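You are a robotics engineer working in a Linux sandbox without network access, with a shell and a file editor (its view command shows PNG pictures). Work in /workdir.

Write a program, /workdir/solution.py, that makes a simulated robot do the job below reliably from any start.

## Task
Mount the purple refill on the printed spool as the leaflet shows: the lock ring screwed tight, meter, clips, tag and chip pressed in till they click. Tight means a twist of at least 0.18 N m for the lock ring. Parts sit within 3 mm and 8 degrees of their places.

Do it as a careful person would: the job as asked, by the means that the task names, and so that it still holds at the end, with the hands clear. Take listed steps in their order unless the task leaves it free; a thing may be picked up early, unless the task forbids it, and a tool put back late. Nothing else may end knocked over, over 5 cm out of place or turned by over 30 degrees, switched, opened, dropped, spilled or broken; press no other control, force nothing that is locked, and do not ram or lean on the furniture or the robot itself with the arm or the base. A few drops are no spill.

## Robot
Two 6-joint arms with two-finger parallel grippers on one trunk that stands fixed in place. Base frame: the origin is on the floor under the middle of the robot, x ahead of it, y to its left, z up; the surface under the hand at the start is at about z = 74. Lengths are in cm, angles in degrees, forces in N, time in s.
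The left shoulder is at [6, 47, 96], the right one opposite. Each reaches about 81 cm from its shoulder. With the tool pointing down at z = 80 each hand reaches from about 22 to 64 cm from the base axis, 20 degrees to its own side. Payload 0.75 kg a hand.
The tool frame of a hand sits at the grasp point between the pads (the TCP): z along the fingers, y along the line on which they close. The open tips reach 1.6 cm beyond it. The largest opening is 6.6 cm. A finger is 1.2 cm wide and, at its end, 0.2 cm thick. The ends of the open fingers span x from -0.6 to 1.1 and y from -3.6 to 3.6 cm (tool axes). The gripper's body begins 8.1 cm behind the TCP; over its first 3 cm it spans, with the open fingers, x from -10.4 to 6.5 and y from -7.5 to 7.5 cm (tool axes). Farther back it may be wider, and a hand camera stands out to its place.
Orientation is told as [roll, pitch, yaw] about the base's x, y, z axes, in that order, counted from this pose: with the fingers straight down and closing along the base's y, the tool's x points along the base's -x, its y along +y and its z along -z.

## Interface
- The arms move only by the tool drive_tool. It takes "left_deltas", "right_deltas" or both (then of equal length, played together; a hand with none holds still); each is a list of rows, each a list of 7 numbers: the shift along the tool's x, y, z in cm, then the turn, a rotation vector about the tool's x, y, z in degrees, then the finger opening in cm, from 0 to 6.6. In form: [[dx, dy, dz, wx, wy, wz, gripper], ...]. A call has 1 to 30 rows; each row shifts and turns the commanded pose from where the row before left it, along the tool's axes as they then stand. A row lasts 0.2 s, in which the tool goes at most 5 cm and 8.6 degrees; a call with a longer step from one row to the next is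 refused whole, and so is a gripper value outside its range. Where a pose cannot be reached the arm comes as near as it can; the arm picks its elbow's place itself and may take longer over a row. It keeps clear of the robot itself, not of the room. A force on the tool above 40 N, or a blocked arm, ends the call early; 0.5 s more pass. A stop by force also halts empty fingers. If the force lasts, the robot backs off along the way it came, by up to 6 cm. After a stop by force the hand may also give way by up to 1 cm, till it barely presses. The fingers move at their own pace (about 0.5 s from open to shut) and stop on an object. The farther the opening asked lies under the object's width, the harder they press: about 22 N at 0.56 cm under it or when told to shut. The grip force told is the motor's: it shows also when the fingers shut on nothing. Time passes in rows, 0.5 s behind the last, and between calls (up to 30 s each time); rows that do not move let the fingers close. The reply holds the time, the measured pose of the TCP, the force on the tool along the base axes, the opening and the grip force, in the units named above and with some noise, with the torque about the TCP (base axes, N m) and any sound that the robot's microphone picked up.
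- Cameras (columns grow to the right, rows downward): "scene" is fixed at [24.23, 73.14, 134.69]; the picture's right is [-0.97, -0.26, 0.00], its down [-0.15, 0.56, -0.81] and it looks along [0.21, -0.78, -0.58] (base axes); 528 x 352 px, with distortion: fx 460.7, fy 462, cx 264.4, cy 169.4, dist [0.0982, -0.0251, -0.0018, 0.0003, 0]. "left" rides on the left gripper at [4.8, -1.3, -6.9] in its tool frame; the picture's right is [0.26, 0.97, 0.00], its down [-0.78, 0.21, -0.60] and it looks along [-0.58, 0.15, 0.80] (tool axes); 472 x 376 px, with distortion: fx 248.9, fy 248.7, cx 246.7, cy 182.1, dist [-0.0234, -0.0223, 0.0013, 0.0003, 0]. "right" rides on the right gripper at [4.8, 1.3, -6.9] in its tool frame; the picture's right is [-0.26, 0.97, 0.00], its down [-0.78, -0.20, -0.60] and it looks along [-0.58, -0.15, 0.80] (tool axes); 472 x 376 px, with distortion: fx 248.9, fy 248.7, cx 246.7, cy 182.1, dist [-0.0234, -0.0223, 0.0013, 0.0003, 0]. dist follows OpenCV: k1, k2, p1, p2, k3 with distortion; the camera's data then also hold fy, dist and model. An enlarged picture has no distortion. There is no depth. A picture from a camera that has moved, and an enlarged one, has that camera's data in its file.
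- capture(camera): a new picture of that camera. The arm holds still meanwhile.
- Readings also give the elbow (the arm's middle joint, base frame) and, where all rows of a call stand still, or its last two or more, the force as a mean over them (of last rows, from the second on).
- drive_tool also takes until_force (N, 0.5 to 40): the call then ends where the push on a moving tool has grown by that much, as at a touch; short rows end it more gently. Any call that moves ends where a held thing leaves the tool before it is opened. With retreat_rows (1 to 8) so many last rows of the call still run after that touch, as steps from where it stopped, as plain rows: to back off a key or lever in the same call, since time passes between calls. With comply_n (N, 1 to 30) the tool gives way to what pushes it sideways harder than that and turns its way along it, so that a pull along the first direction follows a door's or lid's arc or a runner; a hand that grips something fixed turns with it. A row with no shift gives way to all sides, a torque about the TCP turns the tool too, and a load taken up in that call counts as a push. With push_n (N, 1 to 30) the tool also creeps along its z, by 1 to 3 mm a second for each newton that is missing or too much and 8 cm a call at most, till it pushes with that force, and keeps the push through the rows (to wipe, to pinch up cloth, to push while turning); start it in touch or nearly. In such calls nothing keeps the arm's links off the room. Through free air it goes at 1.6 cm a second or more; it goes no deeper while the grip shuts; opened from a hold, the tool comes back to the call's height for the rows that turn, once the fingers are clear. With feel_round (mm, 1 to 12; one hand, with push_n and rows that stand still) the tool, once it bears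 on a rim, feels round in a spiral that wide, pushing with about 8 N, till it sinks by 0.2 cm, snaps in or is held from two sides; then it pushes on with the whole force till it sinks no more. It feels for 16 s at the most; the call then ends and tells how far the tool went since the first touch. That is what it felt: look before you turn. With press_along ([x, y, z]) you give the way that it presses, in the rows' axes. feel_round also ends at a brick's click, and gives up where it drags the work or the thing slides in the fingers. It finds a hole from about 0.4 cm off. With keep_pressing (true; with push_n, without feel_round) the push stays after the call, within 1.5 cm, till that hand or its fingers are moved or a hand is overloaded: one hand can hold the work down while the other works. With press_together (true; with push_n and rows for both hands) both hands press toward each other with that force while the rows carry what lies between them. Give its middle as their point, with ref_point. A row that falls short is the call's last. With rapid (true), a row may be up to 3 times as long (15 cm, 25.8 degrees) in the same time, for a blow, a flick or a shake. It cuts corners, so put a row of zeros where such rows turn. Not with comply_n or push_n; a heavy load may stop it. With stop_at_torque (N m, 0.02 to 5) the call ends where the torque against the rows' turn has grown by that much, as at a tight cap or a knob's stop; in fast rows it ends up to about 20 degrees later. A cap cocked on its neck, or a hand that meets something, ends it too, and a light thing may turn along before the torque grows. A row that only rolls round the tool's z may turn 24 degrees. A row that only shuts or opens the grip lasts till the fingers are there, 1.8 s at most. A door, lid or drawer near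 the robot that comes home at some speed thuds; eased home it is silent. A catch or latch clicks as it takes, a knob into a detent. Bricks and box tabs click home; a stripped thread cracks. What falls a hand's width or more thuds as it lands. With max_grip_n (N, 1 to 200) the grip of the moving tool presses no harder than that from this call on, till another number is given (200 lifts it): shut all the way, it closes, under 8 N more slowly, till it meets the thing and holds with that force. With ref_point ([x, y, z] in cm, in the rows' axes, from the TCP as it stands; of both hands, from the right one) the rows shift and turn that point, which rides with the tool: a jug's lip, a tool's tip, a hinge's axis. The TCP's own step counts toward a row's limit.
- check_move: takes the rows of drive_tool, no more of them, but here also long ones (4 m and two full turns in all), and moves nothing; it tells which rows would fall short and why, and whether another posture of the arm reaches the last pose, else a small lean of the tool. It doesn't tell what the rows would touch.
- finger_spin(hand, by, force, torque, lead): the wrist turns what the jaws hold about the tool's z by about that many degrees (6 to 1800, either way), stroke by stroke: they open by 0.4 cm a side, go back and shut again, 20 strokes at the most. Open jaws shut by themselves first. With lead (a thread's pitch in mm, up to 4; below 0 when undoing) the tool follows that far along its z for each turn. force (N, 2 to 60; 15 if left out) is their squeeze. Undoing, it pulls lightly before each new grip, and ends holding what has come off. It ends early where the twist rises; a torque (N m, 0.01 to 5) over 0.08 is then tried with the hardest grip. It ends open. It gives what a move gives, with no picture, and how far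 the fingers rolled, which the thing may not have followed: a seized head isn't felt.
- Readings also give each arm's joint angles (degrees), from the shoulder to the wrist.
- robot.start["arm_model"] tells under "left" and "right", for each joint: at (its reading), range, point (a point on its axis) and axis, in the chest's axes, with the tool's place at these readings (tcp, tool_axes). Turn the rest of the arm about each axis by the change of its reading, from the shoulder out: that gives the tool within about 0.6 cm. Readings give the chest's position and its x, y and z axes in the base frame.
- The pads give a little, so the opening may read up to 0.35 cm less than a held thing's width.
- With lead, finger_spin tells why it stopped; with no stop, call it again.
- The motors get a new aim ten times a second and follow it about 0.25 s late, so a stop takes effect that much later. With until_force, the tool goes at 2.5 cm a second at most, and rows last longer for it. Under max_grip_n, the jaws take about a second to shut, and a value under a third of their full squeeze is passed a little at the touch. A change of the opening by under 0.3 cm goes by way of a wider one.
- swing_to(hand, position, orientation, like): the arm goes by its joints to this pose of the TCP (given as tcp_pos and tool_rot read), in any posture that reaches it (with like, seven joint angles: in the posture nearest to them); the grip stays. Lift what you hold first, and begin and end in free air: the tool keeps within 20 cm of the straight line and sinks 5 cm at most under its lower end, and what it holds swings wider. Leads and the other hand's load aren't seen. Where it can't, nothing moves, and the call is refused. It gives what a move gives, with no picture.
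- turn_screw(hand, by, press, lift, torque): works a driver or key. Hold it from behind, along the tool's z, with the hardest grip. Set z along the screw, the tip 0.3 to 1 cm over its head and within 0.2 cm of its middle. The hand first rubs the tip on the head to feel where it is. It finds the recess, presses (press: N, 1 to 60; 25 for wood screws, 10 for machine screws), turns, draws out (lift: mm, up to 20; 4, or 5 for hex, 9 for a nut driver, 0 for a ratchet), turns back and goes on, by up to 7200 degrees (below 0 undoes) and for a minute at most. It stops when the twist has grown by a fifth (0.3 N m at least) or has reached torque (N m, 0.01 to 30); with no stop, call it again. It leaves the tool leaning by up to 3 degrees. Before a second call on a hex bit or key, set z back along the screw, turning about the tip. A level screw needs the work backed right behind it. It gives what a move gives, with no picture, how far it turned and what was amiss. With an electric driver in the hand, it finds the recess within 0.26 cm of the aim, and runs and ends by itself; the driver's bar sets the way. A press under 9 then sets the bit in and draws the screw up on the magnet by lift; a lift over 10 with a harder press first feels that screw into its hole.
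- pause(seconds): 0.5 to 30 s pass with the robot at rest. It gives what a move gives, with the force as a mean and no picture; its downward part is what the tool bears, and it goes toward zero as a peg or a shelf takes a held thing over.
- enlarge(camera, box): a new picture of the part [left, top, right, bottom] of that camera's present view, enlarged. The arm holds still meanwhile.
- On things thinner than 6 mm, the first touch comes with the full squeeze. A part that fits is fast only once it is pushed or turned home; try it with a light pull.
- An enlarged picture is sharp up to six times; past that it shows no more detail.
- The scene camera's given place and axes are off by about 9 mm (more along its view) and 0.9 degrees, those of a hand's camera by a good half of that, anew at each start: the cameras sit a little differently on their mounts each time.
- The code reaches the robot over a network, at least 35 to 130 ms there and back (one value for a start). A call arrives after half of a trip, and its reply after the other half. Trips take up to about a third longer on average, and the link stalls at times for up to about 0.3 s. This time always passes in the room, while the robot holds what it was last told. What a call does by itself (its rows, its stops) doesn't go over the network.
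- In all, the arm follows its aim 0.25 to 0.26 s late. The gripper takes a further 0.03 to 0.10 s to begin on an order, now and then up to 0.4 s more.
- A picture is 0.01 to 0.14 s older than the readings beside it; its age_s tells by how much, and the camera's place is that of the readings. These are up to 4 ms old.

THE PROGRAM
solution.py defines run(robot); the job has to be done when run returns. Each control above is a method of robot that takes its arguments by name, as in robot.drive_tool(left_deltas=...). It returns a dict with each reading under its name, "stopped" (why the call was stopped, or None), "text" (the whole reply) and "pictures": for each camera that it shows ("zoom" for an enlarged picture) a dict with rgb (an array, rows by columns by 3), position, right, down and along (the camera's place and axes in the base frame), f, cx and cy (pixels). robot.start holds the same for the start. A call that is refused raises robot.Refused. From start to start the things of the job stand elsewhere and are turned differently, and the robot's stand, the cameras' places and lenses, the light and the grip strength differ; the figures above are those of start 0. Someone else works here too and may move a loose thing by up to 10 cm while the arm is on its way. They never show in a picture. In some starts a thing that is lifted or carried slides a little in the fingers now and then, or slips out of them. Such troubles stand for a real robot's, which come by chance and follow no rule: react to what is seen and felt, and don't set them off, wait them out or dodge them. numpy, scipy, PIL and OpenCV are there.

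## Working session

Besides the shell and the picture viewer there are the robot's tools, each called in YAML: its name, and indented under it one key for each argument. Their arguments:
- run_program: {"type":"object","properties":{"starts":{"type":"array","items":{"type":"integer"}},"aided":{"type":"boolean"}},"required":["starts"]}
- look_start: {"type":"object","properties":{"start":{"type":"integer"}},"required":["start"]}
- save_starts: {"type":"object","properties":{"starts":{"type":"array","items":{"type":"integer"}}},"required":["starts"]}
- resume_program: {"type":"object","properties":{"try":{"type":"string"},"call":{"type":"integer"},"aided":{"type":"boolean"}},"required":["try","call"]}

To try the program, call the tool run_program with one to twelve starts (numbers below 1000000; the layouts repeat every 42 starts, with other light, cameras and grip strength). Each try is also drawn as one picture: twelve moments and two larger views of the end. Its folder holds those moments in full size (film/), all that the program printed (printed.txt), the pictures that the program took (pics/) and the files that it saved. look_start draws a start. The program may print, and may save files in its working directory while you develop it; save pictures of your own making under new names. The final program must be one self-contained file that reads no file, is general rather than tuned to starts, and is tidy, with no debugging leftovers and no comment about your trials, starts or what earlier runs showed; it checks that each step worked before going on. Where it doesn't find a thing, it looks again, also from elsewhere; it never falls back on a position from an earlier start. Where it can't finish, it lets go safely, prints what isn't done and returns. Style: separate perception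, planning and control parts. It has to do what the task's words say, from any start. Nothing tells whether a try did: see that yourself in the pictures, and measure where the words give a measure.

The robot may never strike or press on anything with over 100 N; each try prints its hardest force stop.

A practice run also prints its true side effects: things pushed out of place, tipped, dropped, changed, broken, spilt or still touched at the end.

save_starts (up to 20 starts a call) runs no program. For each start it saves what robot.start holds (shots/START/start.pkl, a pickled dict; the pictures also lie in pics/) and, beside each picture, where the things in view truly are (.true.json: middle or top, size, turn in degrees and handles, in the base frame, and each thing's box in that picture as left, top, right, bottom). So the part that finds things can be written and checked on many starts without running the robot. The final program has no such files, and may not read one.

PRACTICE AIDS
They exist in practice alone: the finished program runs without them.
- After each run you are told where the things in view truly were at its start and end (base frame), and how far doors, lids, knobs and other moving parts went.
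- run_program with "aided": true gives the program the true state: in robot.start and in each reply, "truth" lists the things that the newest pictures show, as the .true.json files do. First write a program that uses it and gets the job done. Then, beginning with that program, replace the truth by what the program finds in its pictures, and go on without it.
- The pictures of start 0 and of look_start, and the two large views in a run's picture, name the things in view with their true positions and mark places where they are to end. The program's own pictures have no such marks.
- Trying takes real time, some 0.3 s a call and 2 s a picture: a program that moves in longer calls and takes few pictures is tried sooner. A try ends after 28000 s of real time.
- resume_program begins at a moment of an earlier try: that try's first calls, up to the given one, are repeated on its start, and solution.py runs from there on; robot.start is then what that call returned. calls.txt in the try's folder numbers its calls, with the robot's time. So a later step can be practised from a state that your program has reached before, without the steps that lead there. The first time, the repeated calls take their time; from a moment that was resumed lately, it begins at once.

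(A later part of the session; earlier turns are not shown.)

```bash
cd /workdir; cat src/50_arm.py src/27_finding.py
```

```text
# ======================================================================
# Control: one arm with its hand and camera.
# ======================================================================

def to_rows(path):
    """The steps along a path of tool poses, as the robot takes them."""
    return np.array([to_twist(inverse(a) @ b) for a, b in zip(path, path[1:])]) * np.r_[1, 1, 1, [180 / np.pi] * 3]


class Arm:
    """Drives the true tool pose, which is the read one with the calibration's corrections."""

    DEAD_BAND = np.radians([0.08, 0.67, 0.38, 0.16, 0.21, 0.08])
    NOTICEABLE = np.radians([0.04, 0.12, 0.2, 0.2, 0.15, 0.1])
    WOBBLE = np.outer(np.repeat([-1.7, 1.5, -1.35, 1.2, -1.05, 0.9, -0.7], 2), np.radians([0.08, 0.62, -0.38, 0.17, -0.25, 0.08]))

    def __init__(self, robot, hand):
        self.robot, self.hand = robot, hand
        self.chain = Chain(robot.start, hand)
        self.lens = robot.start["pictures"][hand]
        self.told_mount = inverse(self.chain.rest_tool) @ camera_pose(self.lens)
        self.correct(np.zeros(15))
        self.joints, self.aim, self.lag = self.chain.rest.copy(), self.chain.rest.copy(), np.zeros(6)
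        self.grip, self.clicks = WIDE_OPEN, 0
        self.read(robot.start)

    def correct(self, corrections):
        """Take on joint offsets (6), a shift of the fingers (3) and a twist of the camera's mount (6)."""
        self.corrections = np.array(corrections)
        self.offsets, self.finger_shift = corrections[:6], shift(*corrections[6:9])
        self.mount = self.told_mount @ from_twist(corrections[9:])

    def true_tool(self, joints):
        return self.chain.forward(joints + self.offsets) @ self.finger_shift

    def joints_for(self, tool):
        return self.chain.posture(tool @ inverse(self.finger_shift)) - self.offsets

    @property
    def tool(self):
        return self.true_tool(self.joints)

    def read(self, reply):
        roll, pitch, yaw = reply[f"{self.hand}_tool_rot"]
        told = upright(*reply[f"{self.hand}_tcp_pos"], yaw) @ turn("y", pitch) @ turn("x", roll) @ turn("y", 180)
        self.joints = self.chain.solve(told, np.radians(reply[f"{self.hand}_joint angles"])[Chain.JOINTS])
        self.opening = reply[f"{self.hand}_opening"]
        self.twist = reply[f"{self.hand}_torque"][2]
        self.squeeze = reply[f"{self.hand}_gripper_force"]

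    def call(self, control, **arguments):
        """Use one of the robot's controls, and listen for a part that clicks in or pops out again."""
        reply = getattr(self.robot, control)(**arguments)
        heard = str(reply.get("heard"))
        self.clicks += heard.count("snap") - heard.count("pop")
        return reply

    def deltas(self, rows):
        return {f"{self.hand}_deltas": [[*map(float, row), float(self.grip)] for row in rows]}

    def drive(self, rows):
        """Play rows of six numbers with the present grip; returns why they were stopped, if they were."""
        for first in range(0, len(rows), 30):
            reply = self.call("drive_tool", **self.deltas(rows[first:first + 30]))
            self.read(reply)
            if reply["stopped"]:
                return reply["stopped"]
        return None

    def can_reach(self, tool):
        """Whether the robot finds that it can take this tool pose without meeting itself."""
        rows = self.rows(self.aim, self.joints_for(tool), 4.0)
        rows = to_rows(self.chain.path(self.aim, self.joints_for(tool), min(len(rows), 30)))
        return "fall short" not in self.call("check_move", **self.deltas(rows))["text"]

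    def rows(self, first, last, pace):
        """Rows that lead the commanded pose from one joint aim to another."""
        steps = to_rows(self.chain.path(first, last, 8)).reshape(8, 2, 3)
        shifts, turns = np.linalg.norm(steps, axis=2).max(0) * 8
        return to_rows(self.chain.path(first, last, int(max(shifts / pace, turns / min(7.5, 2.5 * pace + 1))) + 1))

    def between(self, start, end, count):
        return self.chain.path(self.joints_for(start), self.joints_for(end), count, start, end)

    def move(self, goal, pace=4.0):
        """One move toward the goal. It first takes up the slack that friction leaves in the joints."""
        change = self.joints_for(goal) - self.joints
        slack = np.clip(np.abs(change) / self.NOTICEABLE, 0, 1) * (np.sign(change) * self.DEAD_BAND - self.lag)
        return self.steer([(self.aim + slack, 4.0), (self.aim + slack + change, pace)])

    def settle(self, goal):
        """Move to a goal close by, with a dying wobble of the aim that shakes the joints free of their friction."""
        aim = self.aim - self.lag + self.joints_for(goal) - self.joints
        stopped = self.steer([(aim, 0.6), *((aim + swing, 4.0) for swing in self.WOBBLE), (aim, 4.0)])
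        self.lag = self.lag * bool(stopped)
        return stopped

    def steer(self, legs):
        """Lead the command along these legs (joint aim, pace), keeping track of what friction holds back."""
        aims, paces = zip(*legs)
        before, rows = self.joints, list(map(self.rows, [self.aim, *aims], aims, paces))
        stopped = self.drive(np.concatenate(rows))
        moved = self.joints - before
        lag = np.clip(self.lag + aims[-1] - self.aim - moved, -self.DEAD_BAND, self.DEAD_BAND)
        self.lag = np.where(np.abs(moved) > np.radians(0.15), np.sign(moved) * self.DEAD_BAND, lag)
        self.aim = self.joints + self.lag if stopped else aims[-1]
        return stopped

    def lean(self, force, rest, pace=0.3):
        """Press straight down with this force, by aiming past the resting aim as far as the joints give."""
        give = self.chain.give(self.joints, [0, 0, -force])
        return self.steer([(rest + give, pace)])

    def set_grip(self, opening):
        self.grip = opening
        self.drive([np.zeros(6)])

    def photograph(self, point=None, radius=None):
        """An enlarged picture of the ball of this radius around a point, or else of the whole view."""
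        height, width = self.lens["rgb"].shape[:2]
        half = middle = np.array([width, height]) / 2
        if point is not None:
            x, y, depth = apply(inverse(self.tool @ self.mount), point)
            slant = 1 + (x * x + y * y) / depth ** 2
            half = half * np.clip(self.lens["f"] * radius * slant / depth / half[1], 1 / 6, 1)
            middle = np.array([x, y]) / depth * self.lens["f"] + [self.lens["cx"], self.lens["cy"]]
            middle = np.clip(middle, half, np.array([width, height]) - half)
        box = [float(value) for value in np.r_[middle - half, middle + half]]
        return Picture(self.call("enlarge", camera=self.hand, box=box)["pictures"]["zoom"], self)

    def sight(self, rise=17):
        """The camera's frame on the hand, turned so that its z axis passes above the fingers."""
        return self.mount @ turn("x", rise)

    def viewpoint(self, point, distance, axes):
        """The tool pose with these axes that has the point in sight at this distance."""
        return pose(axes[:3, :3], point - axes[:3, :3] @ apply(self.sight(), [0, 0, distance]))

    def aimed(self, tool, point):
        """The tool pose turned on the spot, as little as needed, to have the point in sight."""
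        for _ in range(6):
            sight = tool @ self.sight()
            way = point - sight[:3, 3]
            tool = displaced(tool, np.r_[0, 0, 0, np.cross(sight[:3, 2], way / np.linalg.norm(way))])
        return tool


# ======================================================================
# Perception: finding the parts and the mat.
# ======================================================================

CELL = 0.25
GRID = np.dstack(np.meshgrid(np.arange(14, 78, CELL), np.arange(-42, 64, CELL), indexing="ij"))


def from_above(picture, height):
    """The picture's logarithmic colours laid out on the grid at this height, and which cells it shows."""
    points = apply(inverse(picture.camera), np.dstack([GRID, np.full(GRID.shape[:2], height)]))
    pixels = picture.pixels(points)
    colours = np.log(cv2.GaussianBlur(picture.rgb, (0, 0), 0.8) + 10)
    laid = cv2.remap(colours, pixels.astype(np.float32), None, cv2.INTER_LINEAR, borderMode=cv2.BORDER_REPLICATE)
    return cv2.GaussianBlur(laid, (0, 0), 0.8), picture.holds(pixels)


def on_circle(image, radius):
    """For each cell, the values on a circle round it."""
    steps = np.round(arc(radius / CELL, 0, count=12)[:, :2]).astype(int)
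    return np.array([np.roll(image, step, (0, 1)) for step in steps])


def spots_of(picture, mark, foot, faint):
    """The points that show a mark on a part with its foot at this height, the clearest first.

    A faint mark need only show weakly, or to some sides, as on a part that lies off the mat.
    """
    laid, shown = from_above(picture, foot + mark.height)
    rich, poor = (on_circle(mark.colour(laid), radius) / mark.contrast for radius in (mark.rich, mark.poor))
    contrast = shown * (3 * np.tanh(rich - poor).mean(0) if faint else np.sort(rich, 0)[3] - np.sort(poor, 0)[10])
    peaks = (contrast > 1) & (contrast == cv2.dilate(contrast, np.ones((13, 13))))
    points = np.c_[GRID[peaks], np.full(peaks.sum(), foot + mark.height)][np.argsort(-contrast[peaks])]
    return points[~picture.hides(apply(inverse(picture.camera), points))]


def shows_mark(picture, mark, place):
    """Whether the picture has the mark's colours where a part at this place would show them."""
    shades = []
    for radius in (mark.rich, mark.poor):
        pixels = picture.project(apply(place, arc(radius, mark.height)[:, :3]))
        column, row = np.clip(pixels, 0, picture.size - 1).astype(int).T
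        shades.append(np.median(mark.colour(np.log(picture.rgb[row, column] + 10))))
    return shades[0] - shades[1] > mark.contrast / 2


def ground_in(picture, table):
    """The cells in which the picture shows the green of the mat, and those in which it shows bare wood."""
    laid, shown = from_above(picture, table)
    return shown & [laid[..., 1] - np.maximum(laid[..., 0], laid[..., 2]) > 0.15, warm(laid) > 0.6]


def whole_mat(cells):
    """The rectangle that spans the rows and columns rich in these cells."""
    rows, columns = (np.flatnonzero(count > count.max() / 3) for count in (cells.sum(1), cells.sum(0)))
    mat = np.zeros(cells.shape, np.uint8)
    mat[rows[0]:rows[-1] + 1, columns[0]:columns[-1] + 1] = 1
    return mat


def free_depth(mat, wood):
    """For each y along the mat, the x up to which the table behind it is bare."""
    bare = cv2.morphologyEx(mat | wood, cv2.MORPH_CLOSE, np.ones((5, 5))) | np.maximum.accumulate(mat[::-1])[::-1]
    columns = np.flatnonzero(mat.any(0))[16:-16]
    depth = (GRID[..., 0] * np.cumprod(bare, 0)).max(0)[columns]
    return GRID[0, columns, 1], cv2.erode(depth, np.ones((21, 1))).ravel() - 0.5


def doubt(part, across, height, lean, yaw):
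    """How far a fit may move a part from its guess; a round part keeps its yaw."""
    return [across, across, height, lean, lean, yaw if part.symmetry else 0.01]


def yaw_turns(part, swing, step=5):
    swing = min(swing, part.symmetry / 2) // step * step
    return [turn("z", yaw) for yaw in np.arange(-swing, swing + 1, step)]


def stood_up(picture, part, place, foot):
    """The upright pose with its foot at this height that shows in the picture where this one does."""
    top = picture.ground(picture.project(apply(place, [0, 0, part.mark.height])), foot + part.mark.height)
    return upright(*top[:2], foot, yaw_of(place))


def refine_either_way(picture, part, place, spread, swing):
    """Refine a pose. A plate looks much the same after half a turn, so it is tried that way too if it may be so."""
    yaws = (0, 180) if min(swing, part.symmetry / 2) >= 180 else (0,)
    return max((refine(picture, part, place @ turn("z", yaw), spread) for yaw in yaws), key=lambda fit: fit.support)


def find_upright(picture, part, guess, foot, reach, swing):
    """Fit a part that stands at a known height, within this distance and yaw of the guess."""
    place = upright(*guess[:2, 3], foot, yaw_of(guess))
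    scales = (0.92, 0.96, 1, 1.04, 1.08) if reach > 2 else (1,)
    place = stood_up(picture, part, search(picture, part, place, reach, yaw_turns(part, swing), scales), foot)
    place = stood_up(picture, part, search(picture, part, place, 0.3, yaw_turns(part, min(swing, 4), 2)), foot)
    return refine_either_way(picture, part, place, doubt(part, 0.5, 0.2, 0.5, np.clip(swing, 0.5, 5)), swing)


def find_free(picture, part, guess, reach, swing):
    """Fit a part whose height and lean are in doubt as well."""
    place = search(picture, part, guess, reach, yaw_turns(part, swing))
    place = search(picture, part, place, reach, yaw_turns(part, 6, 3), np.arange(0.88, 1.13, 0.03))
    return refine_either_way(picture, part, place, doubt(part, 1, 1, 5, 5), swing)


def find_fallen(picture, part, spot, yaw, table):
    """Fit a part that shows about at this spot, though it may lie askew or on other things."""
    middle, eye = shift(z=part.height / 2), picture.camera[2, 3]
    guess, fits = upright(*spot, yaw) @ inverse(middle), []
    for lean in range(0, 45, 11):
        sine, cosine = np.sin(np.radians(lean)), np.cos(np.radians(lean))
        heights = table + np.arange(part.radius * sine + part.height / 2 * cosine, HUB_HEIGHT + 3, (eye - table) / 25)
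        for side in np.linspace(0, 360, int(25 * sine) + 1, endpoint=False):
            tipped = middle @ turn("z", side) @ turn("x", lean) @ turn("z", -side) @ inverse(middle)
            turns = [tipped @ turned for turned in yaw_turns(part, 30 if part.symmetry == 360 else 90, 10)]
            place = search(picture, part, guess, 4, turns, (eye - heights) / (eye - spot[2]))
            fits.append(refine(picture, part, place, doubt(part, 1, 1, 8, 8), (0.5, 0.3, 0.2, 0.12, 0.08, 0.05, 0.05)))
    return find_free(picture, part, max(fits, key=lambda fit: fit.support * (fit.coverage > 0.5)).place, 0.5, 180)


def find_held(picture, part, tool, hold):
    """Fit a part in the fingers. It keeps its hold unless it has clearly slid or swung there."""
    shape, spread, fine = against_anything(part), doubt(part, 0.1, 0.1, 2, 2), (0.1, 0.05, 0.05)
    best = refine(picture, shape, tool @ hold, spread, fine)
    needed = max(best.support + 0.12, CONFIRMING)
    for swing in range(-24, 25, 4) if best.support < 0.85 else ():
        swung = tool @ shift(*TIP) @ turn("y", swing) @ shift(*-TIP) @ hold
        slides = [inverse(swung) @ shift(z=-drop) @ swung for drop in np.arange(-0.5, 1.1, 0.1)]
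        guess = search(picture, shape, swung, 0.08 * part.radius, slides)
        fit = refine(picture, shape, guess, spread, (0.05 * part.radius,) + fine)
        if fit.support - abs(swing) / 150 > needed:
            best, needed = fit, fit.support - abs(swing) / 150
    return best
```

```bash
cd /workdir; cat src/40_planning.py
```

```text
# ======================================================================
# Planning: where the spool is put together, which hand takes a part how,
# from where it looks, and on what way it goes.
# ======================================================================

def hand_points(opening, camera):
    """Points on the outside of the hand, in the tool's frame: (fingers, body and camera)."""
    fingers = [[x, side * (opening / 2 + y), TIP[2] - back]
               for back in (0, 0.8, 1.6, 2.5, 3.5, 5, 7) for side in (-1, 1)
               for x, y in ((-0.3 - 0.35 * back, 0.1 * back), (0.7 + 0.23 * back, 0.15 + 0.36 * back),
                            (-0.3 - 0.1 * back, 0.15 + 0.36 * back), (0.7 + 0.23 * back, 0))]
    body = [[x, y, -8.1] for x in np.linspace(-10.4, 6.5, 7) for y in np.linspace(-7.5, 7.5, 6)]
    body += [[x, y, z] for x in (-10.4, 6.5) for y in (-7.5, 0, 7.5) for z in (-11, -16)]
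    lens = apply(camera, [[x, y, z] for x in (-2, 0, 2) for y in (-2, 2) for z in (0, -2.3)])
    return np.array(fingers), np.r_[body, lens]


def moved_points(poses, points):
    return np.einsum("nij,mj->nmi", poses[:, :3, :3], points) + poses[:, None, :3, 3]


def strain(arm, tools):
    """How awkward these tool poses are for the arm: 0 for easy, infinite for out of reach."""
    wrist = tools[:, :3, 3] - Chain.WRIST * tools[:, :3, 2] - arm.chain.shoulder
    span = np.linalg.norm(wrist, axis=1)
    azimuth = np.arctan2(wrist[:, 1], wrist[:, 0])
    slope = np.arcsin(wrist[:, 2] / span) - np.arccos(np.clip(span / FULL_SPAN, 0, 1))
    forearm = np.c_[np.cos(slope) * np.cos(azimuth), np.cos(slope) * np.sin(azimuth), np.sin(slope)]
    hinge = np.cross(forearm, tools[:, :3, 2])
    hinge /= np.linalg.norm(hinge, axis=1)[:, None]
    bend = np.degrees(np.arccos((forearm * tools[:, :3, 2]).sum(1)))
    roll = np.degrees(np.arccos(np.clip((hinge * tools[:, :3, 1]).sum(1), -1, 1)))
    level = hinge[:, 1] * np.cos(azimuth) - hinge[:, 0] * np.sin(azimuth)
    possible = (span < FULL_SPAN - 1.0) & (span > 22) & (bend > 14) & (bend < 116) & (roll < 160) & (level > 0.2)
    cost = (np.maximum(span - 52, 0) / 4) ** 2 + (roll / 150) ** 4 + (np.maximum(32 - bend, 0) / 8) ** 2
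    return np.where(possible, cost, np.inf)


def drawn_in(arm, tool):
    """The tool pose, drawn level toward the shoulder if the arm is too short for it."""
    wrist = arm.chain.to_wrist(tool)
    share = np.sqrt((FULL_SPAN - 0.9) ** 2 - wrist[2] ** 2) / np.hypot(*wrist[:2])
    return shift(*wrist[:2] * min(share - 1, 0)) @ tool


def outward(arm, point):
    """The heading from the shoulder to a point."""
    return np.degrees(np.arctan2(*(point - arm.chain.shoulder)[1::-1]))


class Layout:
    """What is known of the table: the parts, the spool made of them, the mat, and the leaflet behind it."""

    def __init__(self):
        self.table = TABLE
        self.hub = Thing(HUB)
        self.spool, self.loose = [self.hub], [Thing(seat.part) for seat in SEATS]
        self.reserved, self.shunned = {}, []
        self.spots, self.room = np.zeros((0, 2)), np.zeros(0)
        self.far_edge = [0], [NEAREST_LEAFLET]

    @property
    def things(self):
        return [thing for thing in self.spool + self.loose if thing.place is not None]

    @property
    def lying(self):
        return [thing for thing in self.loose if thing.place is not None]

    def mounted(self, *parts):
        """The last of these parts that went on the spool."""
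        return [thing for thing in self.spool if thing.part in parts][-1]

    def in_sight(self):
        """The things that show from above: the spool's top, and the loose ones from large to small."""
        return [self.mounted(HUB, COIL, FLANGE), *sorted(self.loose, key=lambda thing: -thing.part.radius)]

    def move(self, thing, place):
        """Note a thing's place; all that is on the spool moves with its large parts."""
        if thing in self.spool[:3] and thing.place is not None:
            change = place @ inverse(thing.place)
            for other in self.spool:
                other.place, other.sure = change @ other.place, True
        thing.place, thing.sure = place, True

    def doubt_all(self):
        for thing in self.things:
            thing.sure = False

    def set_ground(self, mat_cells, wood_cells):
        mat = whole_mat(mat_cells)
        room = cv2.distanceTransform(mat, cv2.DIST_L2, 5)[::4, ::4] * CELL
        self.spots, self.room = GRID[::4, ::4][room > 0], room[room > 0]
        self.far_edge = free_depth(mat, wood_cells)

    def is_on_leaflet(self, point):
        return len(self.spots) > 0 and point[0] > np.interp(point[1], *self.far_edge)

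    def clearance(self, points, without=()):
        """The distance from each point to the nearest part, the leaflet or the robot's trunk."""
        x, y, z = np.moveaxis(points, -1, 0)
        distance = np.minimum(x - TRUNK_FRONT, np.interp(y, *self.far_edge) + LEAFLET_SLOPE * (z - self.table) - x)
        for thing in self.things:
            if thing not in without:
                local = apply(inverse(thing.place), points)
                radius = np.hypot(local[..., 0], local[..., 1])
                for _, outer, foot, top in thing.part.body:
                    beyond = np.maximum(local[..., 2] - top, foot - local[..., 2])
                    distance = np.minimum(distance, np.maximum(radius - outer, beyond))
        return distance

    def crowding(self, arm, tools, opening, held=None):
        """How near the hand comes to things at these poses: 0 for well clear, infinite for touching."""
        fingers, body = (moved_points(tools, points) for points in hand_points(opening, arm.mount))
        room = np.minimum(self.clearance(body).min(1), body[..., 2].min(1) - self.table) - 0.5
        room = np.minimum(room, 4 * self.clearance(fingers, [held]).min(1))
        cost = np.where(room > 0.2, (np.maximum(2 - room, 0)) ** 2, np.inf)
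        for owner, tool, penalty in self.shunned:
            if owner is arm:
                cost[np.abs((tools - tool) * [5, 5, 5, 1]).max((1, 2)) < 1] += penalty
        return cost

    def free_spots(self, thing):
        """Spots on the mat where this thing can be set down, and how much room there is to spare."""
        room = self.room + 1
        for other in self.things:
            if other is not thing:
                room = np.minimum(room, np.hypot(*(self.spots - other.place[:2, 3]).T) - other.part.radius)
        for other, spot in self.reserved.items():
            if other is not thing:
                room = np.minimum(room, np.hypot(*(self.spots - spot).T) - other.part.radius - 1.5)
        spare = room - thing.part.radius
        return self.spots[spare > 1.2], spare[spare > 1.2]

    def in_the_way(self, thing, spot):
        return [other for other in self.lying if other is not thing
                and np.hypot(*(other.place[:2, 3] - spot)) < thing.part.radius + other.part.radius + 1.5]

    def without_small_things(self):
        cleared = copy(self)
        cleared.loose = [thing for thing in self.loose if thing.part.radius > RING.radius]
        return cleared


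def choose_site(layout, arms):
    """Where the spool is best put together: in easy reach, with little to clear away or to pass
    from hand to hand, and not where a hand has to lean to reach a far part."""
    sites = np.r_[[layout.hub.place[:2, 3]], layout.spots[layout.room > PLATE_RADIUS + 0.3]]
    reaches = np.array([np.hypot(*(sites - arm.chain.shoulder[:2]).T) for arm in arms])
    cost = (np.maximum(reaches.min(0) - 46, 0) / 5) ** 2 + 100 * (reaches.min(0) > 55)
    cost += (np.maximum(37 - sites[:, 0], 0) / 2) ** 2 + 2 * (np.arange(len(sites)) > 0)
    cost += np.maximum(sites[:, 0] + 10 - np.interp(sites[:, 1], *layout.far_edge), 0) ** 2
    for thing in layout.lying:
        radius = thing.part.radius
        apart = np.hypot(*(sites - thing.place[:2, 3]).T) - PLATE_RADIUS - radius
        cost += np.where(apart < 1.5, 1.5 + 0.2 * radius ** 2, 0.3 * np.maximum(3.5 - apart, 0))
        to_shoulders = np.array([(arm.chain.shoulder - thing.middle)[:2] for arm in arms])
        distances = np.hypot(*to_shoulders.T)
        cost += ~((reaches < 60) & (distances < 63)[:, None]).any(0) * (0.5 + 0.2 * radius)
        if distances.min() > 58 and thing.part is not COIL:
            leaning_hand = thing.middle[:2] + 10 * to_shoulders[distances.argmin()] / distances.min()
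            cost += np.clip(15 - np.hypot(*(sites - leaning_hand).T), 0, 5) * (apart >= 1.5)
    return sites[cost.argmin()]


def opening_for(grip, askew=0):
    return min(grip.width + 1.3 + abs(askew) / 20, WIDE_OPEN)


def grasp_pose(part, grip, heading, tilt):
    """The tool's pose in the part's frame; a tilted finger keeps its lower corner at the grip's height."""
    forward = min(part.height - grip.height, 1.2) / 2 * np.tan(np.radians(tilt))
    tips = shift(forward, grip.offset, grip.height + 0.5 * abs(np.sin(np.radians(tilt))))
    return turn("z", heading) @ tips @ tool_down(0, tilt) @ shift(*-TIP)


@dataclass
class Transfer:
    """One hand's way of taking a thing and bringing it to a place."""
    arm: "Arm"
    grip: Grip
    grasp: np.ndarray
    goal: np.ndarray
    final: bool = True
    askew: float = 0.0       # by how much the shutting fingers turn the thing into that grasp

    def tool_for(self, place):
        return place @ turn("z", self.askew) @ self.grasp


class Planner:
    """Weighs all grasps of one thing, for both hands."""

    TILTS = (0, 10, -10, 18, -18, 26, -26, 33, -33, 39, 44, 48, 54)
    ASKEW = (0, 14, -14, 28, -28)
    RELAY_COST = 5.0

    def __init__(self, layout, arms, thing):
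        self.layout, self.arms, self.thing = layout, arms, thing
        choices = [(grip, heading, tilt) for grip in thing.part.grips for heading in grip.headings
                   for tilt in self.TILTS if abs(tilt) <= grip.steepest]
        self.grips = [grip for grip, _, _ in choices]
        self.tilts = np.array([tilt for _, _, tilt in choices])
        self.slant = (self.tilts / 18) ** 2 + 0.3 * (self.tilts < 0)
        self.grasps = np.array([grasp_pose(thing.part, *choice) for choice in choices])
        self.picking = {arm: self.cost(arm, thing.place) + self.slant for arm in arms}

    def reaching(self, arm, place, rise=4):
        tools = place @ self.grasps
        return np.maximum(strain(arm, tools), 0.5 * strain(arm, shift(z=rise) @ tools))

    def cost(self, arm, place, rise=4, askew=0):
        place = place @ turn("z", askew)
        cost = self.reaching(arm, place, rise)
        for grip in self.thing.part.grips:
            chosen = np.isfinite(cost) & [other is grip for other in self.grips]
            if chosen.any():
                cost[chosen] += self.layout.crowding(arm, place @ self.grasps[chosen], opening_for(grip, askew), self.thing)
        return cost

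    def fetching(self, arm):
        """The cost of each grasp, and how askew it is, if a small block need not be taken squarely."""
        angles = np.array(self.ASKEW if self.thing.part in (CLIP, TAG, CHIP) else [0])
        costs = np.array([self.cost(arm, self.thing.place, askew=angle) + abs(angle) ** 0.5 for angle in angles])
        return costs.min(0) + self.slant, angles[costs.argmin(0)]

    def plan(self, goals, rise, steepest):
        """The next transfer toward one of the goals: straight there, or to a spot where it is taken anew."""
        best, least, onward = None, np.inf, {}
        for arm in self.arms:
            costs = np.array([self.cost(arm, goal, rise) for goal in goals])
            onward[arm] = np.where(np.abs(self.tilts) <= steepest, costs.min(0) + self.slant, np.inf)
            total = self.picking[arm] + onward[arm]
            k = total.argmin()
            if total[k] < least:
                best, least = Transfer(arm, self.grips[k], self.grasps[k], goals[costs[:, k].argmin()]), total[k]
        if least > self.RELAY_COST:
            relay, cost = self.relay(onward)
            if cost + self.RELAY_COST < least:
                return relay
        return best

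    def relay(self, onward):
        """The best transfer to a free spot from which the hands go on at these costs, and the cost of it all."""
        spots, spare = self.layout.free_spots(self.thing)
        symmetry = self.thing.part.symmetry
        places = [(upright(*spot, self.layout.table, yaw), np.maximum(3 - room, 0))
                  for spot, room in zip(spots, spare) if not (spot % (2 if len(spots) < 600 else 3)).any()
                  for yaw in range(0, symmetry or 1, 90 if symmetry > 180 else 30)]
        fetching = {arm: self.fetching(arm) for arm in self.arms}

        def both_legs(place, narrow, weigh):
            costs = {arm: weigh(arm, place) for arm in self.arms}
            arm = min(self.arms, key=lambda arm: (fetching[arm][0] + costs[arm]).min())
            first, askew = fetching[arm][0] + costs[arm], fetching[arm][1]
            second = min((onward[other] + costs[other] + self.slant).min() for other in self.arms)
            k = first.argmin()
            cost = first[k] + second + narrow + gap(place, self.thing.place) / 30
            return Transfer(arm, self.grips[k], self.grasps[k], place, False, askew[k]), cost

        places.sort(key=lambda entry: both_legs(*entry, self.reaching)[1])
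        options = [both_legs(*entry, self.cost) for entry in places[:60]]
        return min([(None, np.inf)] + options, key=lambda option: option[1])


def righting_goals(layout, thing):
    """Poses that set a fallen thing right, at free spots nearby."""
    spots, spare = layout.free_spots(thing)
    order = np.argsort(np.hypot(*(spots - thing.place[:2, 3]).T) / 10 - np.minimum(spare, 5))
    return [upright(*spot, layout.table, yaw) @ righted
            for spot in spots[order[:180:8]] for yaw in range(0, 360, 45) for righted in RIGHTING[thing.part]]


def view_of(layout, arm, tool, thing):
    """The share of a thing's edges that the hand's camera would see from this tool pose."""
    picture = Picture(arm.lens, arm)
    picture.joints = arm.joints_for(tool)
    return coverage(picture.behind([other for other in layout.things if other is not thing]), thing.part, thing.place)


def choose_view(layout, arm, thing, heading):
    """A tool pose from which the camera sees a thing well, looking along about this heading; None if there is none."""
    options = [(side, tilt, extra) for side in (*(heading + np.arange(0, 360, 45)), outward(arm, thing.middle))
               for tilt in (0, 10, 20, 30, 40, -12, -24) for extra in (0, 4, 9)]
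    tools = np.array([arm.viewpoint(thing.middle, 15 + thing.part.radius + extra, tool_down(side, tilt))
                      for side, tilt, extra in options])
    cost = strain(arm, tools) + layout.crowding(arm, shift(z=-1.5) @ tools, arm.grip)
    cost += [abs(wrap(side - heading)) / 90 + (tilt / 20) ** 2 + extra / 9 for side, tilt, extra in options]
    for k in np.argsort(cost)[:20]:
        cost[k] -= 100 + 6 * view_of(layout, arm, tools[k], thing) if np.isfinite(cost[k]) else 0
    return tools[cost.argmin()] if np.isfinite(cost.min()) else None


def choose_peek(layout, arm, hover, held, base):
    """A tool pose beside the hovering one from which the camera sees the base past the held thing."""
    hold, place = inverse(arm.tool) @ held.place, held.place
    tools = np.array([shift(*step[:2]) @ hover for step in np.r_[arc(5, 0, count=8), arc(9, 0, count=12)]])
    cost = strain(arm, tools) / 20 + layout.crowding(arm, tools, arm.opening, held)
    for k in np.flatnonzero(np.isfinite(cost)):
        held.place = tools[k] @ hold
        cost[k] += gap(tools[k], arm.tool) / 200 - view_of(layout, arm, tools[k], base)
    held.place = place
    return tools[cost.argmin()] if np.isfinite(cost.min()) else hover


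def way(layout, arm, goal, held=None):
    """Tool poses that lead to the goal with hand and load clear of things. A load is kept as low as can be."""
    start, count = arm.tool, 24
    points = np.concatenate(hand_points(max(arm.opening, arm.grip), arm.mount))
    lowest = min(start[2, 3], goal[2, 3])
    if held:
        radius = held.part.radius
        foot = np.concatenate([arc(share * radius, 0, count=16)[:, :3] for share in (0.1, 0.6, 1)])
        points = np.r_[points, apply(inverse(start) @ held.place, foot)]
    elif gap(start, goal) > 8:
        lowest = max(lowest, layout.table + HUB_HEIGHT + 4)
    line, levels = arm.between(start, goal, count), lowest + np.arange(16)
    paths = np.array([[drawn_in(arm, shift(z=level - tool[2, 3]) @ tool) for tool in line] for level in levels])
    swept = moved_points(paths.reshape(-1, 4, 4), points)
    room = np.minimum(layout.clearance(swept, [held]).min(1), swept[..., 2].min(1) - layout.table)
    needed = np.minimum(room, 1.4).reshape(len(levels), -1).round(1).argmax(0)
    level = needed.max()
    if not held:
        return [drawn_in(arm, shift(z=max(levels[level] - end[2, 3], 0)) @ end) for end in (start, goal)] + [goal]
    splits = [(needed[:k + 1].max(), k, needed[k:].max()) for k in range(count + 1)]
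    first, k, second = min(splits, key=lambda split: split[0] * split[1] + split[2] * (count - split[1]))
    if abs(first - second) < 3:
        return [paths[level, 0], paths[level, -1], goal]
    return [paths[first, 0], paths[first, k], paths[second, k], paths[second, -1], goal]


def choose_rest(layout, arm, held, otherwise):
    """The nearest free place where the hand can set down what it holds."""
    spots, _ = layout.free_spots(held)
    places = np.array([upright(*spot, layout.table, yaw_of(held.place)) for spot in spots]).reshape(-1, 4, 4)
    tools = places @ inverse(held.place) @ arm.tool
    cost = strain(arm, tools) + layout.crowding(arm, tools, WIDE_OPEN, held)
    cost += np.hypot(*(spots - held.place[:2, 3]).T) / 5
    return places[cost.argmin()] if np.isfinite(cost).any() else otherwise
```

```bash
cd /workdir; cat src/10_geometry.py src/25_models.py
```

```text
from collections import Counter
from contextlib import suppress
from copy import copy
from dataclasses import dataclass, replace
from itertools import islice, product
from typing import Callable

import cv2
import numpy as np

HANDS = ("left", "right")


# ======================================================================
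# Geometry. Lengths are in cm, poses are 4 x 4 matrices, angles in degrees
# except for joint angles and rotation vectors, which are in radians.
# ======================================================================

def pose(axes=np.eye(3), origin=(0, 0, 0)):
    matrix = np.eye(4)
    matrix[:3, :3], matrix[:3, 3] = axes, origin
    return matrix


def rotation(vector):
    return cv2.Rodrigues(np.asarray(vector, float))[0]


def rotation_vector(axes):
    return cv2.Rodrigues(np.ascontiguousarray(axes[:3, :3]))[0].ravel()


def turn(axis, angle):
    return pose(rotation(np.eye(3)["xyz".index(axis)] * np.radians(angle)))


def shift(x=0, y=0, z=0):
    return pose(origin=(x, y, z))


def upright(x, y, z, yaw=0):
    return shift(x, y, z) @ turn("z", yaw)


def inverse(matrix):
    return pose(matrix[:3, :3].T, -matrix[:3, :3].T @ matrix[:3, 3])


def from_twist(twist):
    return pose(rotation(twist[3:]), twist[:3])


def to_twist(matrix):
    return np.r_[matrix[:3, 3], rotation_vector(matrix)]


def difference(a, b):
    """Shift and rotation vector from pose b to pose a, along the base axes."""
    return np.r_[a[:3, 3] - b[:3, 3], rotation_vector(a[:3, :3] @ b[:3, :3].T)]


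def displaced(matrix, step):
    return pose(rotation(step[3:]) @ matrix[:3, :3], matrix[:3, 3] + step[:3])


def apply(matrix, points):
    return np.asarray(points, float) @ matrix[:3, :3].T + matrix[:3, 3]


def orthonormal(axes):
    left, _, right = np.linalg.svd(axes)
    return left @ right


def wrap(angle, period=360):
    return (angle + period / 2) % period - period / 2


def yaw_of(matrix):
    return np.degrees(np.arctan2(matrix[1, 0] - matrix[0, 1], matrix[0, 0] + matrix[1, 1]))


def lean_of(matrix):
    return np.degrees(np.arccos(np.clip(matrix[2, 2], -1, 1)))


def gap(a, b):
    """Distance between two poses, seen from above."""
    return np.hypot(*(a[:2, 3] - b[:2, 3]))


def tool_down(heading, tilt=0):
    """The tool pointing down, its camera looking along the heading and its fingers tilted that way."""
    return turn("z", heading) @ turn("y", 180 - tilt)


class Chain:
    """Kinematics of one arm."""

    JOINTS = [0, 1, 3, 4, 5, 6]
    WRIST = 20.0
    STIFFNESS = np.array([43, 265, 227, 10, 37, 10])
    LEVER = np.array([1, 1, 1, WRIST, WRIST, WRIST])

    def __init__(self, start, hand):
        model = start["arm_model"][hand]
        chest = pose(orthonormal(np.transpose(start["chest axes"])), start["chest position"])
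        self.rest = np.radians(model["at"])[self.JOINTS]
        self.limits = np.radians(model["range"])[self.JOINTS].T
        self.points = apply(chest, model["point"])[self.JOINTS]
        axes = np.array(model["axis"])[self.JOINTS] @ chest[:3, :3].T
        self.axes = axes / np.linalg.norm(axes, axis=1)[:, None]
        self.rest_tool = chest @ pose(orthonormal(np.transpose(model["tool_axes"])), model["tcp"])
        self.shoulder = self.points[1]

    def forward(self, joints, with_jacobian=False):
        frame, points, axes = np.eye(4), [], []
        for axis, point, angle in zip(self.axes, self.points, joints - self.rest):
            points.append(apply(frame, point))
            axes.append(frame[:3, :3] @ axis)
            turned = rotation(axis * angle)
            frame = frame @ pose(turned, point - turned @ point)
        tool = frame @ self.rest_tool
        if not with_jacobian:
            return tool
        return tool, np.c_[np.cross(axes, tool[:3, 3] - np.array(points)), axes].T

    def solve(self, tool, seed):
        """The joint angles near the seed that give this tool pose, whether within their limits or not."""
        joints = np.array(seed, float)
        for _ in range(30):
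            now, jacobian = self.forward(joints, True)
            error, jacobian = difference(tool, now) * self.LEVER, jacobian * self.LEVER[:, None]
            if np.abs(error).max() < 1e-3:
                break
            step = np.linalg.solve(jacobian.T @ jacobian + 0.05 * np.eye(6), jacobian.T @ error)
            joints += step * min(1, 0.4 / np.abs(step).max())
        return joints

    def path(self, first, last, count, start=None, end=None):
        """Tool poses along a straight line between two postures, turning as the joints do."""
        path = np.array([self.forward(joints) for joints in np.linspace(first, last, count + 1)])
        start, end = path[0] if start is None else start, path[-1] if end is None else end
        path[:, :3, 3] = np.linspace(start[:3, 3], end[:3, 3], count + 1)
        return path

    def give(self, joints, force):
        """How far the soft joints give under this force on the tool (N along the base axes)."""
        return self.forward(joints, True)[1][:3].T @ force / 100 / self.STIFFNESS

    def to_wrist(self, tool):
        return apply(tool, [0, 0, -self.WRIST]) - self.shoulder

    def posture(self, tool):
        """The joint angles of the elbow-up posture for a tool that points roughly down."""
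        side, wrist = np.sign(self.axes[0, 2]), self.to_wrist(tool)
        waist = side * np.arctan2(wrist[1], wrist[0])
        heading = np.arctan2(-tool[0, 1], tool[1, 1])
        joints = self.solve(tool, [waist, 0.5, 1.3, 0, 1.3, waist - side * heading])
        joints[5] = wrap(joints[5], 2 * np.pi)
        return joints


# ======================================================================
# Perception: the parts' shapes.
# ======================================================================

@dataclass(frozen=True, eq=False)
class Grip:
    """Where the fingertips take a part: at these headings, this far above its foot and beside its axis."""
    headings: tuple
    width: float
    height: float
    offset: float = 0.0
    steepest: float = 55


@dataclass(frozen=True, eq=False)
class Mark:
    """Seen from above at this height, one circle is richer in a colour than another, by this contrast at least."""
    colour: Callable
    height: float
    rich: float
    poor: float
    contrast: float


@dataclass(frozen=True, eq=False)
class Part:
    name: str
    edges: Callable          # the eye's place -> [(colour channel, edge)]
    body: tuple = ()         # tubes (inner radius, outer radius, foot, top); all but the first may hide its edges
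    symmetry: int = 360      # the turn after which it looks the same; 0 if it is round
    mark: Mark = None
    grips: tuple = ()

    @property
    def radius(self):
        return max(tube[1] for tube in self.body)

    @property
    def height(self):
        return max(tube[3] for tube in self.body)


def plate_edges():
    z, edges = PLATE_HEIGHT, [arc(PLATE_RADIUS, PLATE_HEIGHT, count=90)]
    for start, end in ((-22, 22), (38, 72), (108, 142), (158, 202), (218, 245), (295, 322)):
        edges += [flipped(arc(5.57, z, start, end, 8)), arc(3.39, z, start + 5, end - 5, 5)]
    for angle, half in ((30, 0.6), (90, 1.1), (150, 0.6), (210, 0.6), (270, 1.8), (330, 0.6)):
        sides = np.r_[line([3.45, -half, z], [5.2, -half, z]), line([5.2, half, z], [3.45, half, z])]
        edges.append(placed(turn("z", angle), sides))
    return np.concatenate(edges)


def hub_edges():
    """The plate, and the top of the neck; on its far side the thread's crest makes the outline."""
    z, plate = HUB_HEIGHT, plate_edges()
    slot = [line([1.95, 0.53, z], [2.13, 0.53, z], 7), line([2.13, -0.53, z], [1.95, -0.53, z], 7)]
    bore = [placed(turn("z", angle), line([1.97, 0.55, z], [1.97, -0.55, z], 3)) for angle in range(30, 360, 30)]
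    rim, crest = arc(2.19, z, 17, 343, 44), arc(2.28, z - 0.12, 17, 343, 80)
    return lambda eye: [(pale, plate), (grey, np.concatenate([near_side(rim, eye), far_side(crest, eye), *slot, *bore]))]


def lobed_edge(z, count=96):
    edge = arc(1, z, count=count)
    angle = 12 * np.arctan2(edge[:, 1], edge[:, 0])[:, None]
    outward, along = edge[:, :3] * [1, 1, 0], edge[:, 3:]
    return np.c_[outward * (2.88 + 0.082 * np.cos(angle)) + [0, 0, z], along - 0.34 * np.sin(angle) * outward]


def fixed_edges(*edges):
    return lambda eye: edges


def block_edges(top_colour, side_colour, half_x, half_y, top, foot):
    upper, lower = rectangle(half_x, half_y, top, 12), rectangle(half_x, half_y, foot, 12)
    return lambda eye: [(top_colour, far_side(upper, eye)), (any_colour, near_side(upper, eye)),
                        (side_colour, near_side(lower, eye))]


def near_side(edge, eye):
    return edge[facing(edge, eye)]


def far_side(edge, eye):
    return edge[~facing(edge, eye)]


def coil_edges(eye):
    return [(violet, far_side(arc(5.79, 4.13, count=90), eye)), (warm, np.r_[arc(3.0, 4.13), flipped(arc(2.69, 4.13))])]


def pod_edges(eye):
    return [(pale, np.r_[arc(1.85, 5.57), near_side(arc(1.85, 0.1), eye)])]


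def tipped_pod_edges(eye):
    """The end that faces the eye, the outline of the other end, and the flanks."""
    eye = apply(inverse(POD_AXIS), eye)
    end, radius = np.sign(eye[2]), max(np.hypot(*eye[:2]), 1.85)
    heading, half = np.degrees([np.arctan2(eye[1], eye[0]), np.arccos(1.85 / radius)])
    flanks = [placed(turn("z", heading + side), line([1.85, 0, -2.6], [1.85, 0, 2.6], 24)) for side in (half, -half)]
    edge = np.concatenate([arc(1.73, 2.85 * end, count=40), near_side(arc(1.83, -2.73 * end), eye), *flanks])
    return [(any_colour, placed(POD_AXIS, edge))]


def meter_edges(eye):
    return [(pale, rectangle(1.3, 0.7, 1.73, 14)), (black, far_side(arc(2.23, 1.64, count=80), eye))]


def flipped_meter_edges(eye):
    rim = np.r_[far_side(arc(2.25, 0.85), eye), near_side(arc(2.24, 0.05), eye)]
    return [(black, rim), (any_colour, arc(1.85, 1.7))]


def against_anything(part):
    """The part's shape for any light and background: its edges may step either way."""
    return replace(part, edges=lambda eye: [(any_colour, edge) for _, edge in part.edges(eye)])


def fingertips(opening):
    """The inner edges of both fingertips, about the middle between them."""
    y = opening / 2
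    edge = np.r_[line([-1.2, -y - 0.19, -2], [-0.5, -y, 0], 20), line([-0.5, -y, 0], [0.5, -y, 0], 20)]
    return Part("fingers", fixed_edges((dark, np.r_[edge, flipped(edge * [1, -1, 1, 1, -1, 1])])))


ANY_WAY, ALONG, ACROSS = tuple(range(0, 360, 15)), (0, 180), (90, 270)
PLATE_MARK = Mark(pale, PLATE_HEIGHT, 6.3, 7.7, 0.2)

HUB = Part("hub", hub_edges(),
           ((0, PLATE_RADIUS, 0, PLATE_HEIGHT), (1.9, 2.53, 0, SHOULDER_HEIGHT), (2.0, 2.2, 0, HUB_HEIGHT)),
           360, PLATE_MARK, (Grip(tuple(h for h in ANY_WAY if abs(wrap(h - 90, 180)) > 35), 4.45, 5.4),))
COIL = Part("coil", coil_edges, ((2.7, 5.8, 0, 4.2),), 0, Mark(violet, 4.13, 4.3, 2.0, 0.45),
            (Grip(ANY_WAY, 3.1, 3.2, 4.25, 33), Grip(ANY_WAY, 3.1, 3.2, -4.25, 33)))
FLANGE = Part("flange", fixed_edges((pale, np.r_[plate_edges(), arc(2.87, 1.09, 15, 345),
                                                 flipped(arc(2.345, 1.09, 15, 345))])),
              ((2.35, PLATE_RADIUS, 0, PLATE_HEIGHT), (2.35, 2.87, 0, 1.15)),
              360, PLATE_MARK, (Grip(tuple(h for h in ANY_WAY if abs(wrap(h, 180)) > 35), 5.75, 0.5),))
RING = Part("lock ring", fixed_edges((warm, np.r_[lobed_edge(1.17), flipped(arc(2.31, 1.12))])),
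            ((2.3, 2.85, 0, 1.2),), 30, Mark(warm, 1.15, 2.6, 1.0, 0.4), (Grip(ANY_WAY[::2], 5.9, 0.4),))
POD = Part("pod", pod_edges, ((0, 1.85, 0, 5.7),), 0, Mark(pale, 5.6, 1.2, 2.5, 0.35), (Grip(ANY_WAY, 3.7, 4.6),))
POD_AXIS = shift(z=1.85) @ turn("y", 90)
TIPPED_POD = Part("tipped pod", tipped_pod_edges, ((0, 3.0, 0, 3.7),), 180, Mark(pale, 1.85, 0.9, 4.2, 0.35),
                  (Grip(ALONG, 3.7, 1.0), Grip(ACROSS, 5.7, 1.4)))
METER = Part("meter", meter_edges, ((0, 2.25, 0, 1.7),), 180, Mark(pale, 1.7, 0.45, 1.85, 0.4),
             (Grip(ANY_WAY, 4.5, 1.15),))
FLIPPED_METER = Part("flipped meter", flipped_meter_edges, ((0, 2.25, 0, 0.85), (0, 1.85, 0, 1.7)), 0,
                     Mark(black, 1.7, 1.1, 3.3, 0.3), (Grip(ANY_WAY[::3], 4.5, 0.2),))
CLIP = Part("clip", block_edges(green, green, 0.595, 0.99, 1.27, 0), ((0, 1.1, 0, 1.3),), 180,
            Mark(green, 1.2, 0.45, 2.0, 0.21), (Grip(ALONG, 2.0, 0.5), Grip(ACROSS, 1.2, 0.5)))
TAG = Part("tag", block_edges(pale, any_colour, 1.3, 0.7, 1.21, 0.1), ((0, 1.4, 0, 1.2),), 180,
           Mark(pale, 1.2, 0.45, 2.0, 0.45), (Grip(ALONG, 1.4, 0.6), Grip(ACROSS, 2.6, 0.6)))
CHIP = Part("chip", block_edges(violet, violet, 0.7, 0.7, 1.19, 0.08), ((0, 0.9, 0, 1.2),), 90,
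            Mark(violet, 1.2, 0.35, 2.0, 0.35), (Grip(ALONG + ACROSS, 1.4, 0.6),))
LOOK_ALIKE = {HUB: FLANGE, FLANGE: HUB, METER: TAG, TAG: METER, FLIPPED_METER: METER}
# A fallen part may lie in another shape. It is set right by letting go of it in one of these poses:
# the pod on either end, the meter just over the table and past upright, so that it topples face up.
FALLEN_SHAPES = ((POD, TIPPED_POD), (METER, FLIPPED_METER))
RIGHTING = {TIPPED_POD: [shift(z=POD.height / 2) @ turn("y", end) @ inverse(POD_AXIS) for end in (0, 180)],
            FLIPPED_METER: [shift(z=4.3) @ turn("y", 98) @ turn("z", yaw) for yaw in ANY_WAY[::3]]}
LOOK_ON_SPOOL = {COIL: replace(COIL, body=(*COIL.body, (0, 2.4, 0, HUB_HEIGHT - PLATE_HEIGHT))),
                 FLANGE: replace(FLANGE, edges=fixed_edges((pale, plate_edges())), body=(FLANGE.body[0], (0, 2.95, 0, 2.5))),
                 POD: replace(POD, edges=fixed_edges((pale, arc(1.745, 5.7))))}


@dataclass(frozen=True, eq=False)
class Seat:
    """Where a part belongs on another. It meets that one `entry` over the seat and is let go `end` over it."""
    part: Part
    base: Part
    origin: tuple
    entry: float
    end: float = 0.0
    clicks: bool = False

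    def poses(self):
        return [upright(*self.origin, yaw) for yaw in range(0, 360, self.part.symmetry or 15)]


SEATS = (
    Seat(COIL, HUB, (0, 0, PLATE_HEIGHT), 6.75, 3.8),
    Seat(FLANGE, HUB, (0, 0, SHOULDER_HEIGHT), 2.5, -0.1),
    Seat(RING, HUB, (0, 0, SHOULDER_HEIGHT + RING_DOWN), 1.25, 0.7),
    Seat(POD, HUB, (0, 0, 0.4), 6.7, 2.4),
    Seat(METER, FLANGE, (0, 0, 1.65), 0.85, clicks=True),
    Seat(CLIP, FLANGE, (6.29, 0, 0.39), 0.53, clicks=True),
    Seat(CLIP, FLANGE, (-6.29, 0, 0.39), 0.53, clicks=True),
    Seat(TAG, FLANGE, (0, -4.57, 0.42), 0.4, clicks=True),
    Seat(CHIP, FLANGE, (0, 4.59, 0.42), 0.4, clicks=True),
)


@dataclass(eq=False)
class Thing:
    part: Part
    place: np.ndarray = None     # where it was last seen
    level: float = 0.0           # how far over the table its foot is
    sure: bool = False           # whether it can be taken to be still there
    fallen: bool = False         # whether it has fallen, so that it may lie tipped, askew or on other things

    @property
    def shapes(self):
        return next((shapes for shapes in FALLEN_SHAPES if self.fallen and self.part in shapes), (self.part,))

    @property
    def look(self):
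        """The part's shape, without what the spool covers or shades of it."""
        return LOOK_ON_SPOOL.get(self.part, self.part) if self.level else self.part

    @property
    def middle(self):
        return apply(self.place, [0, 0, self.part.height / 2])
```

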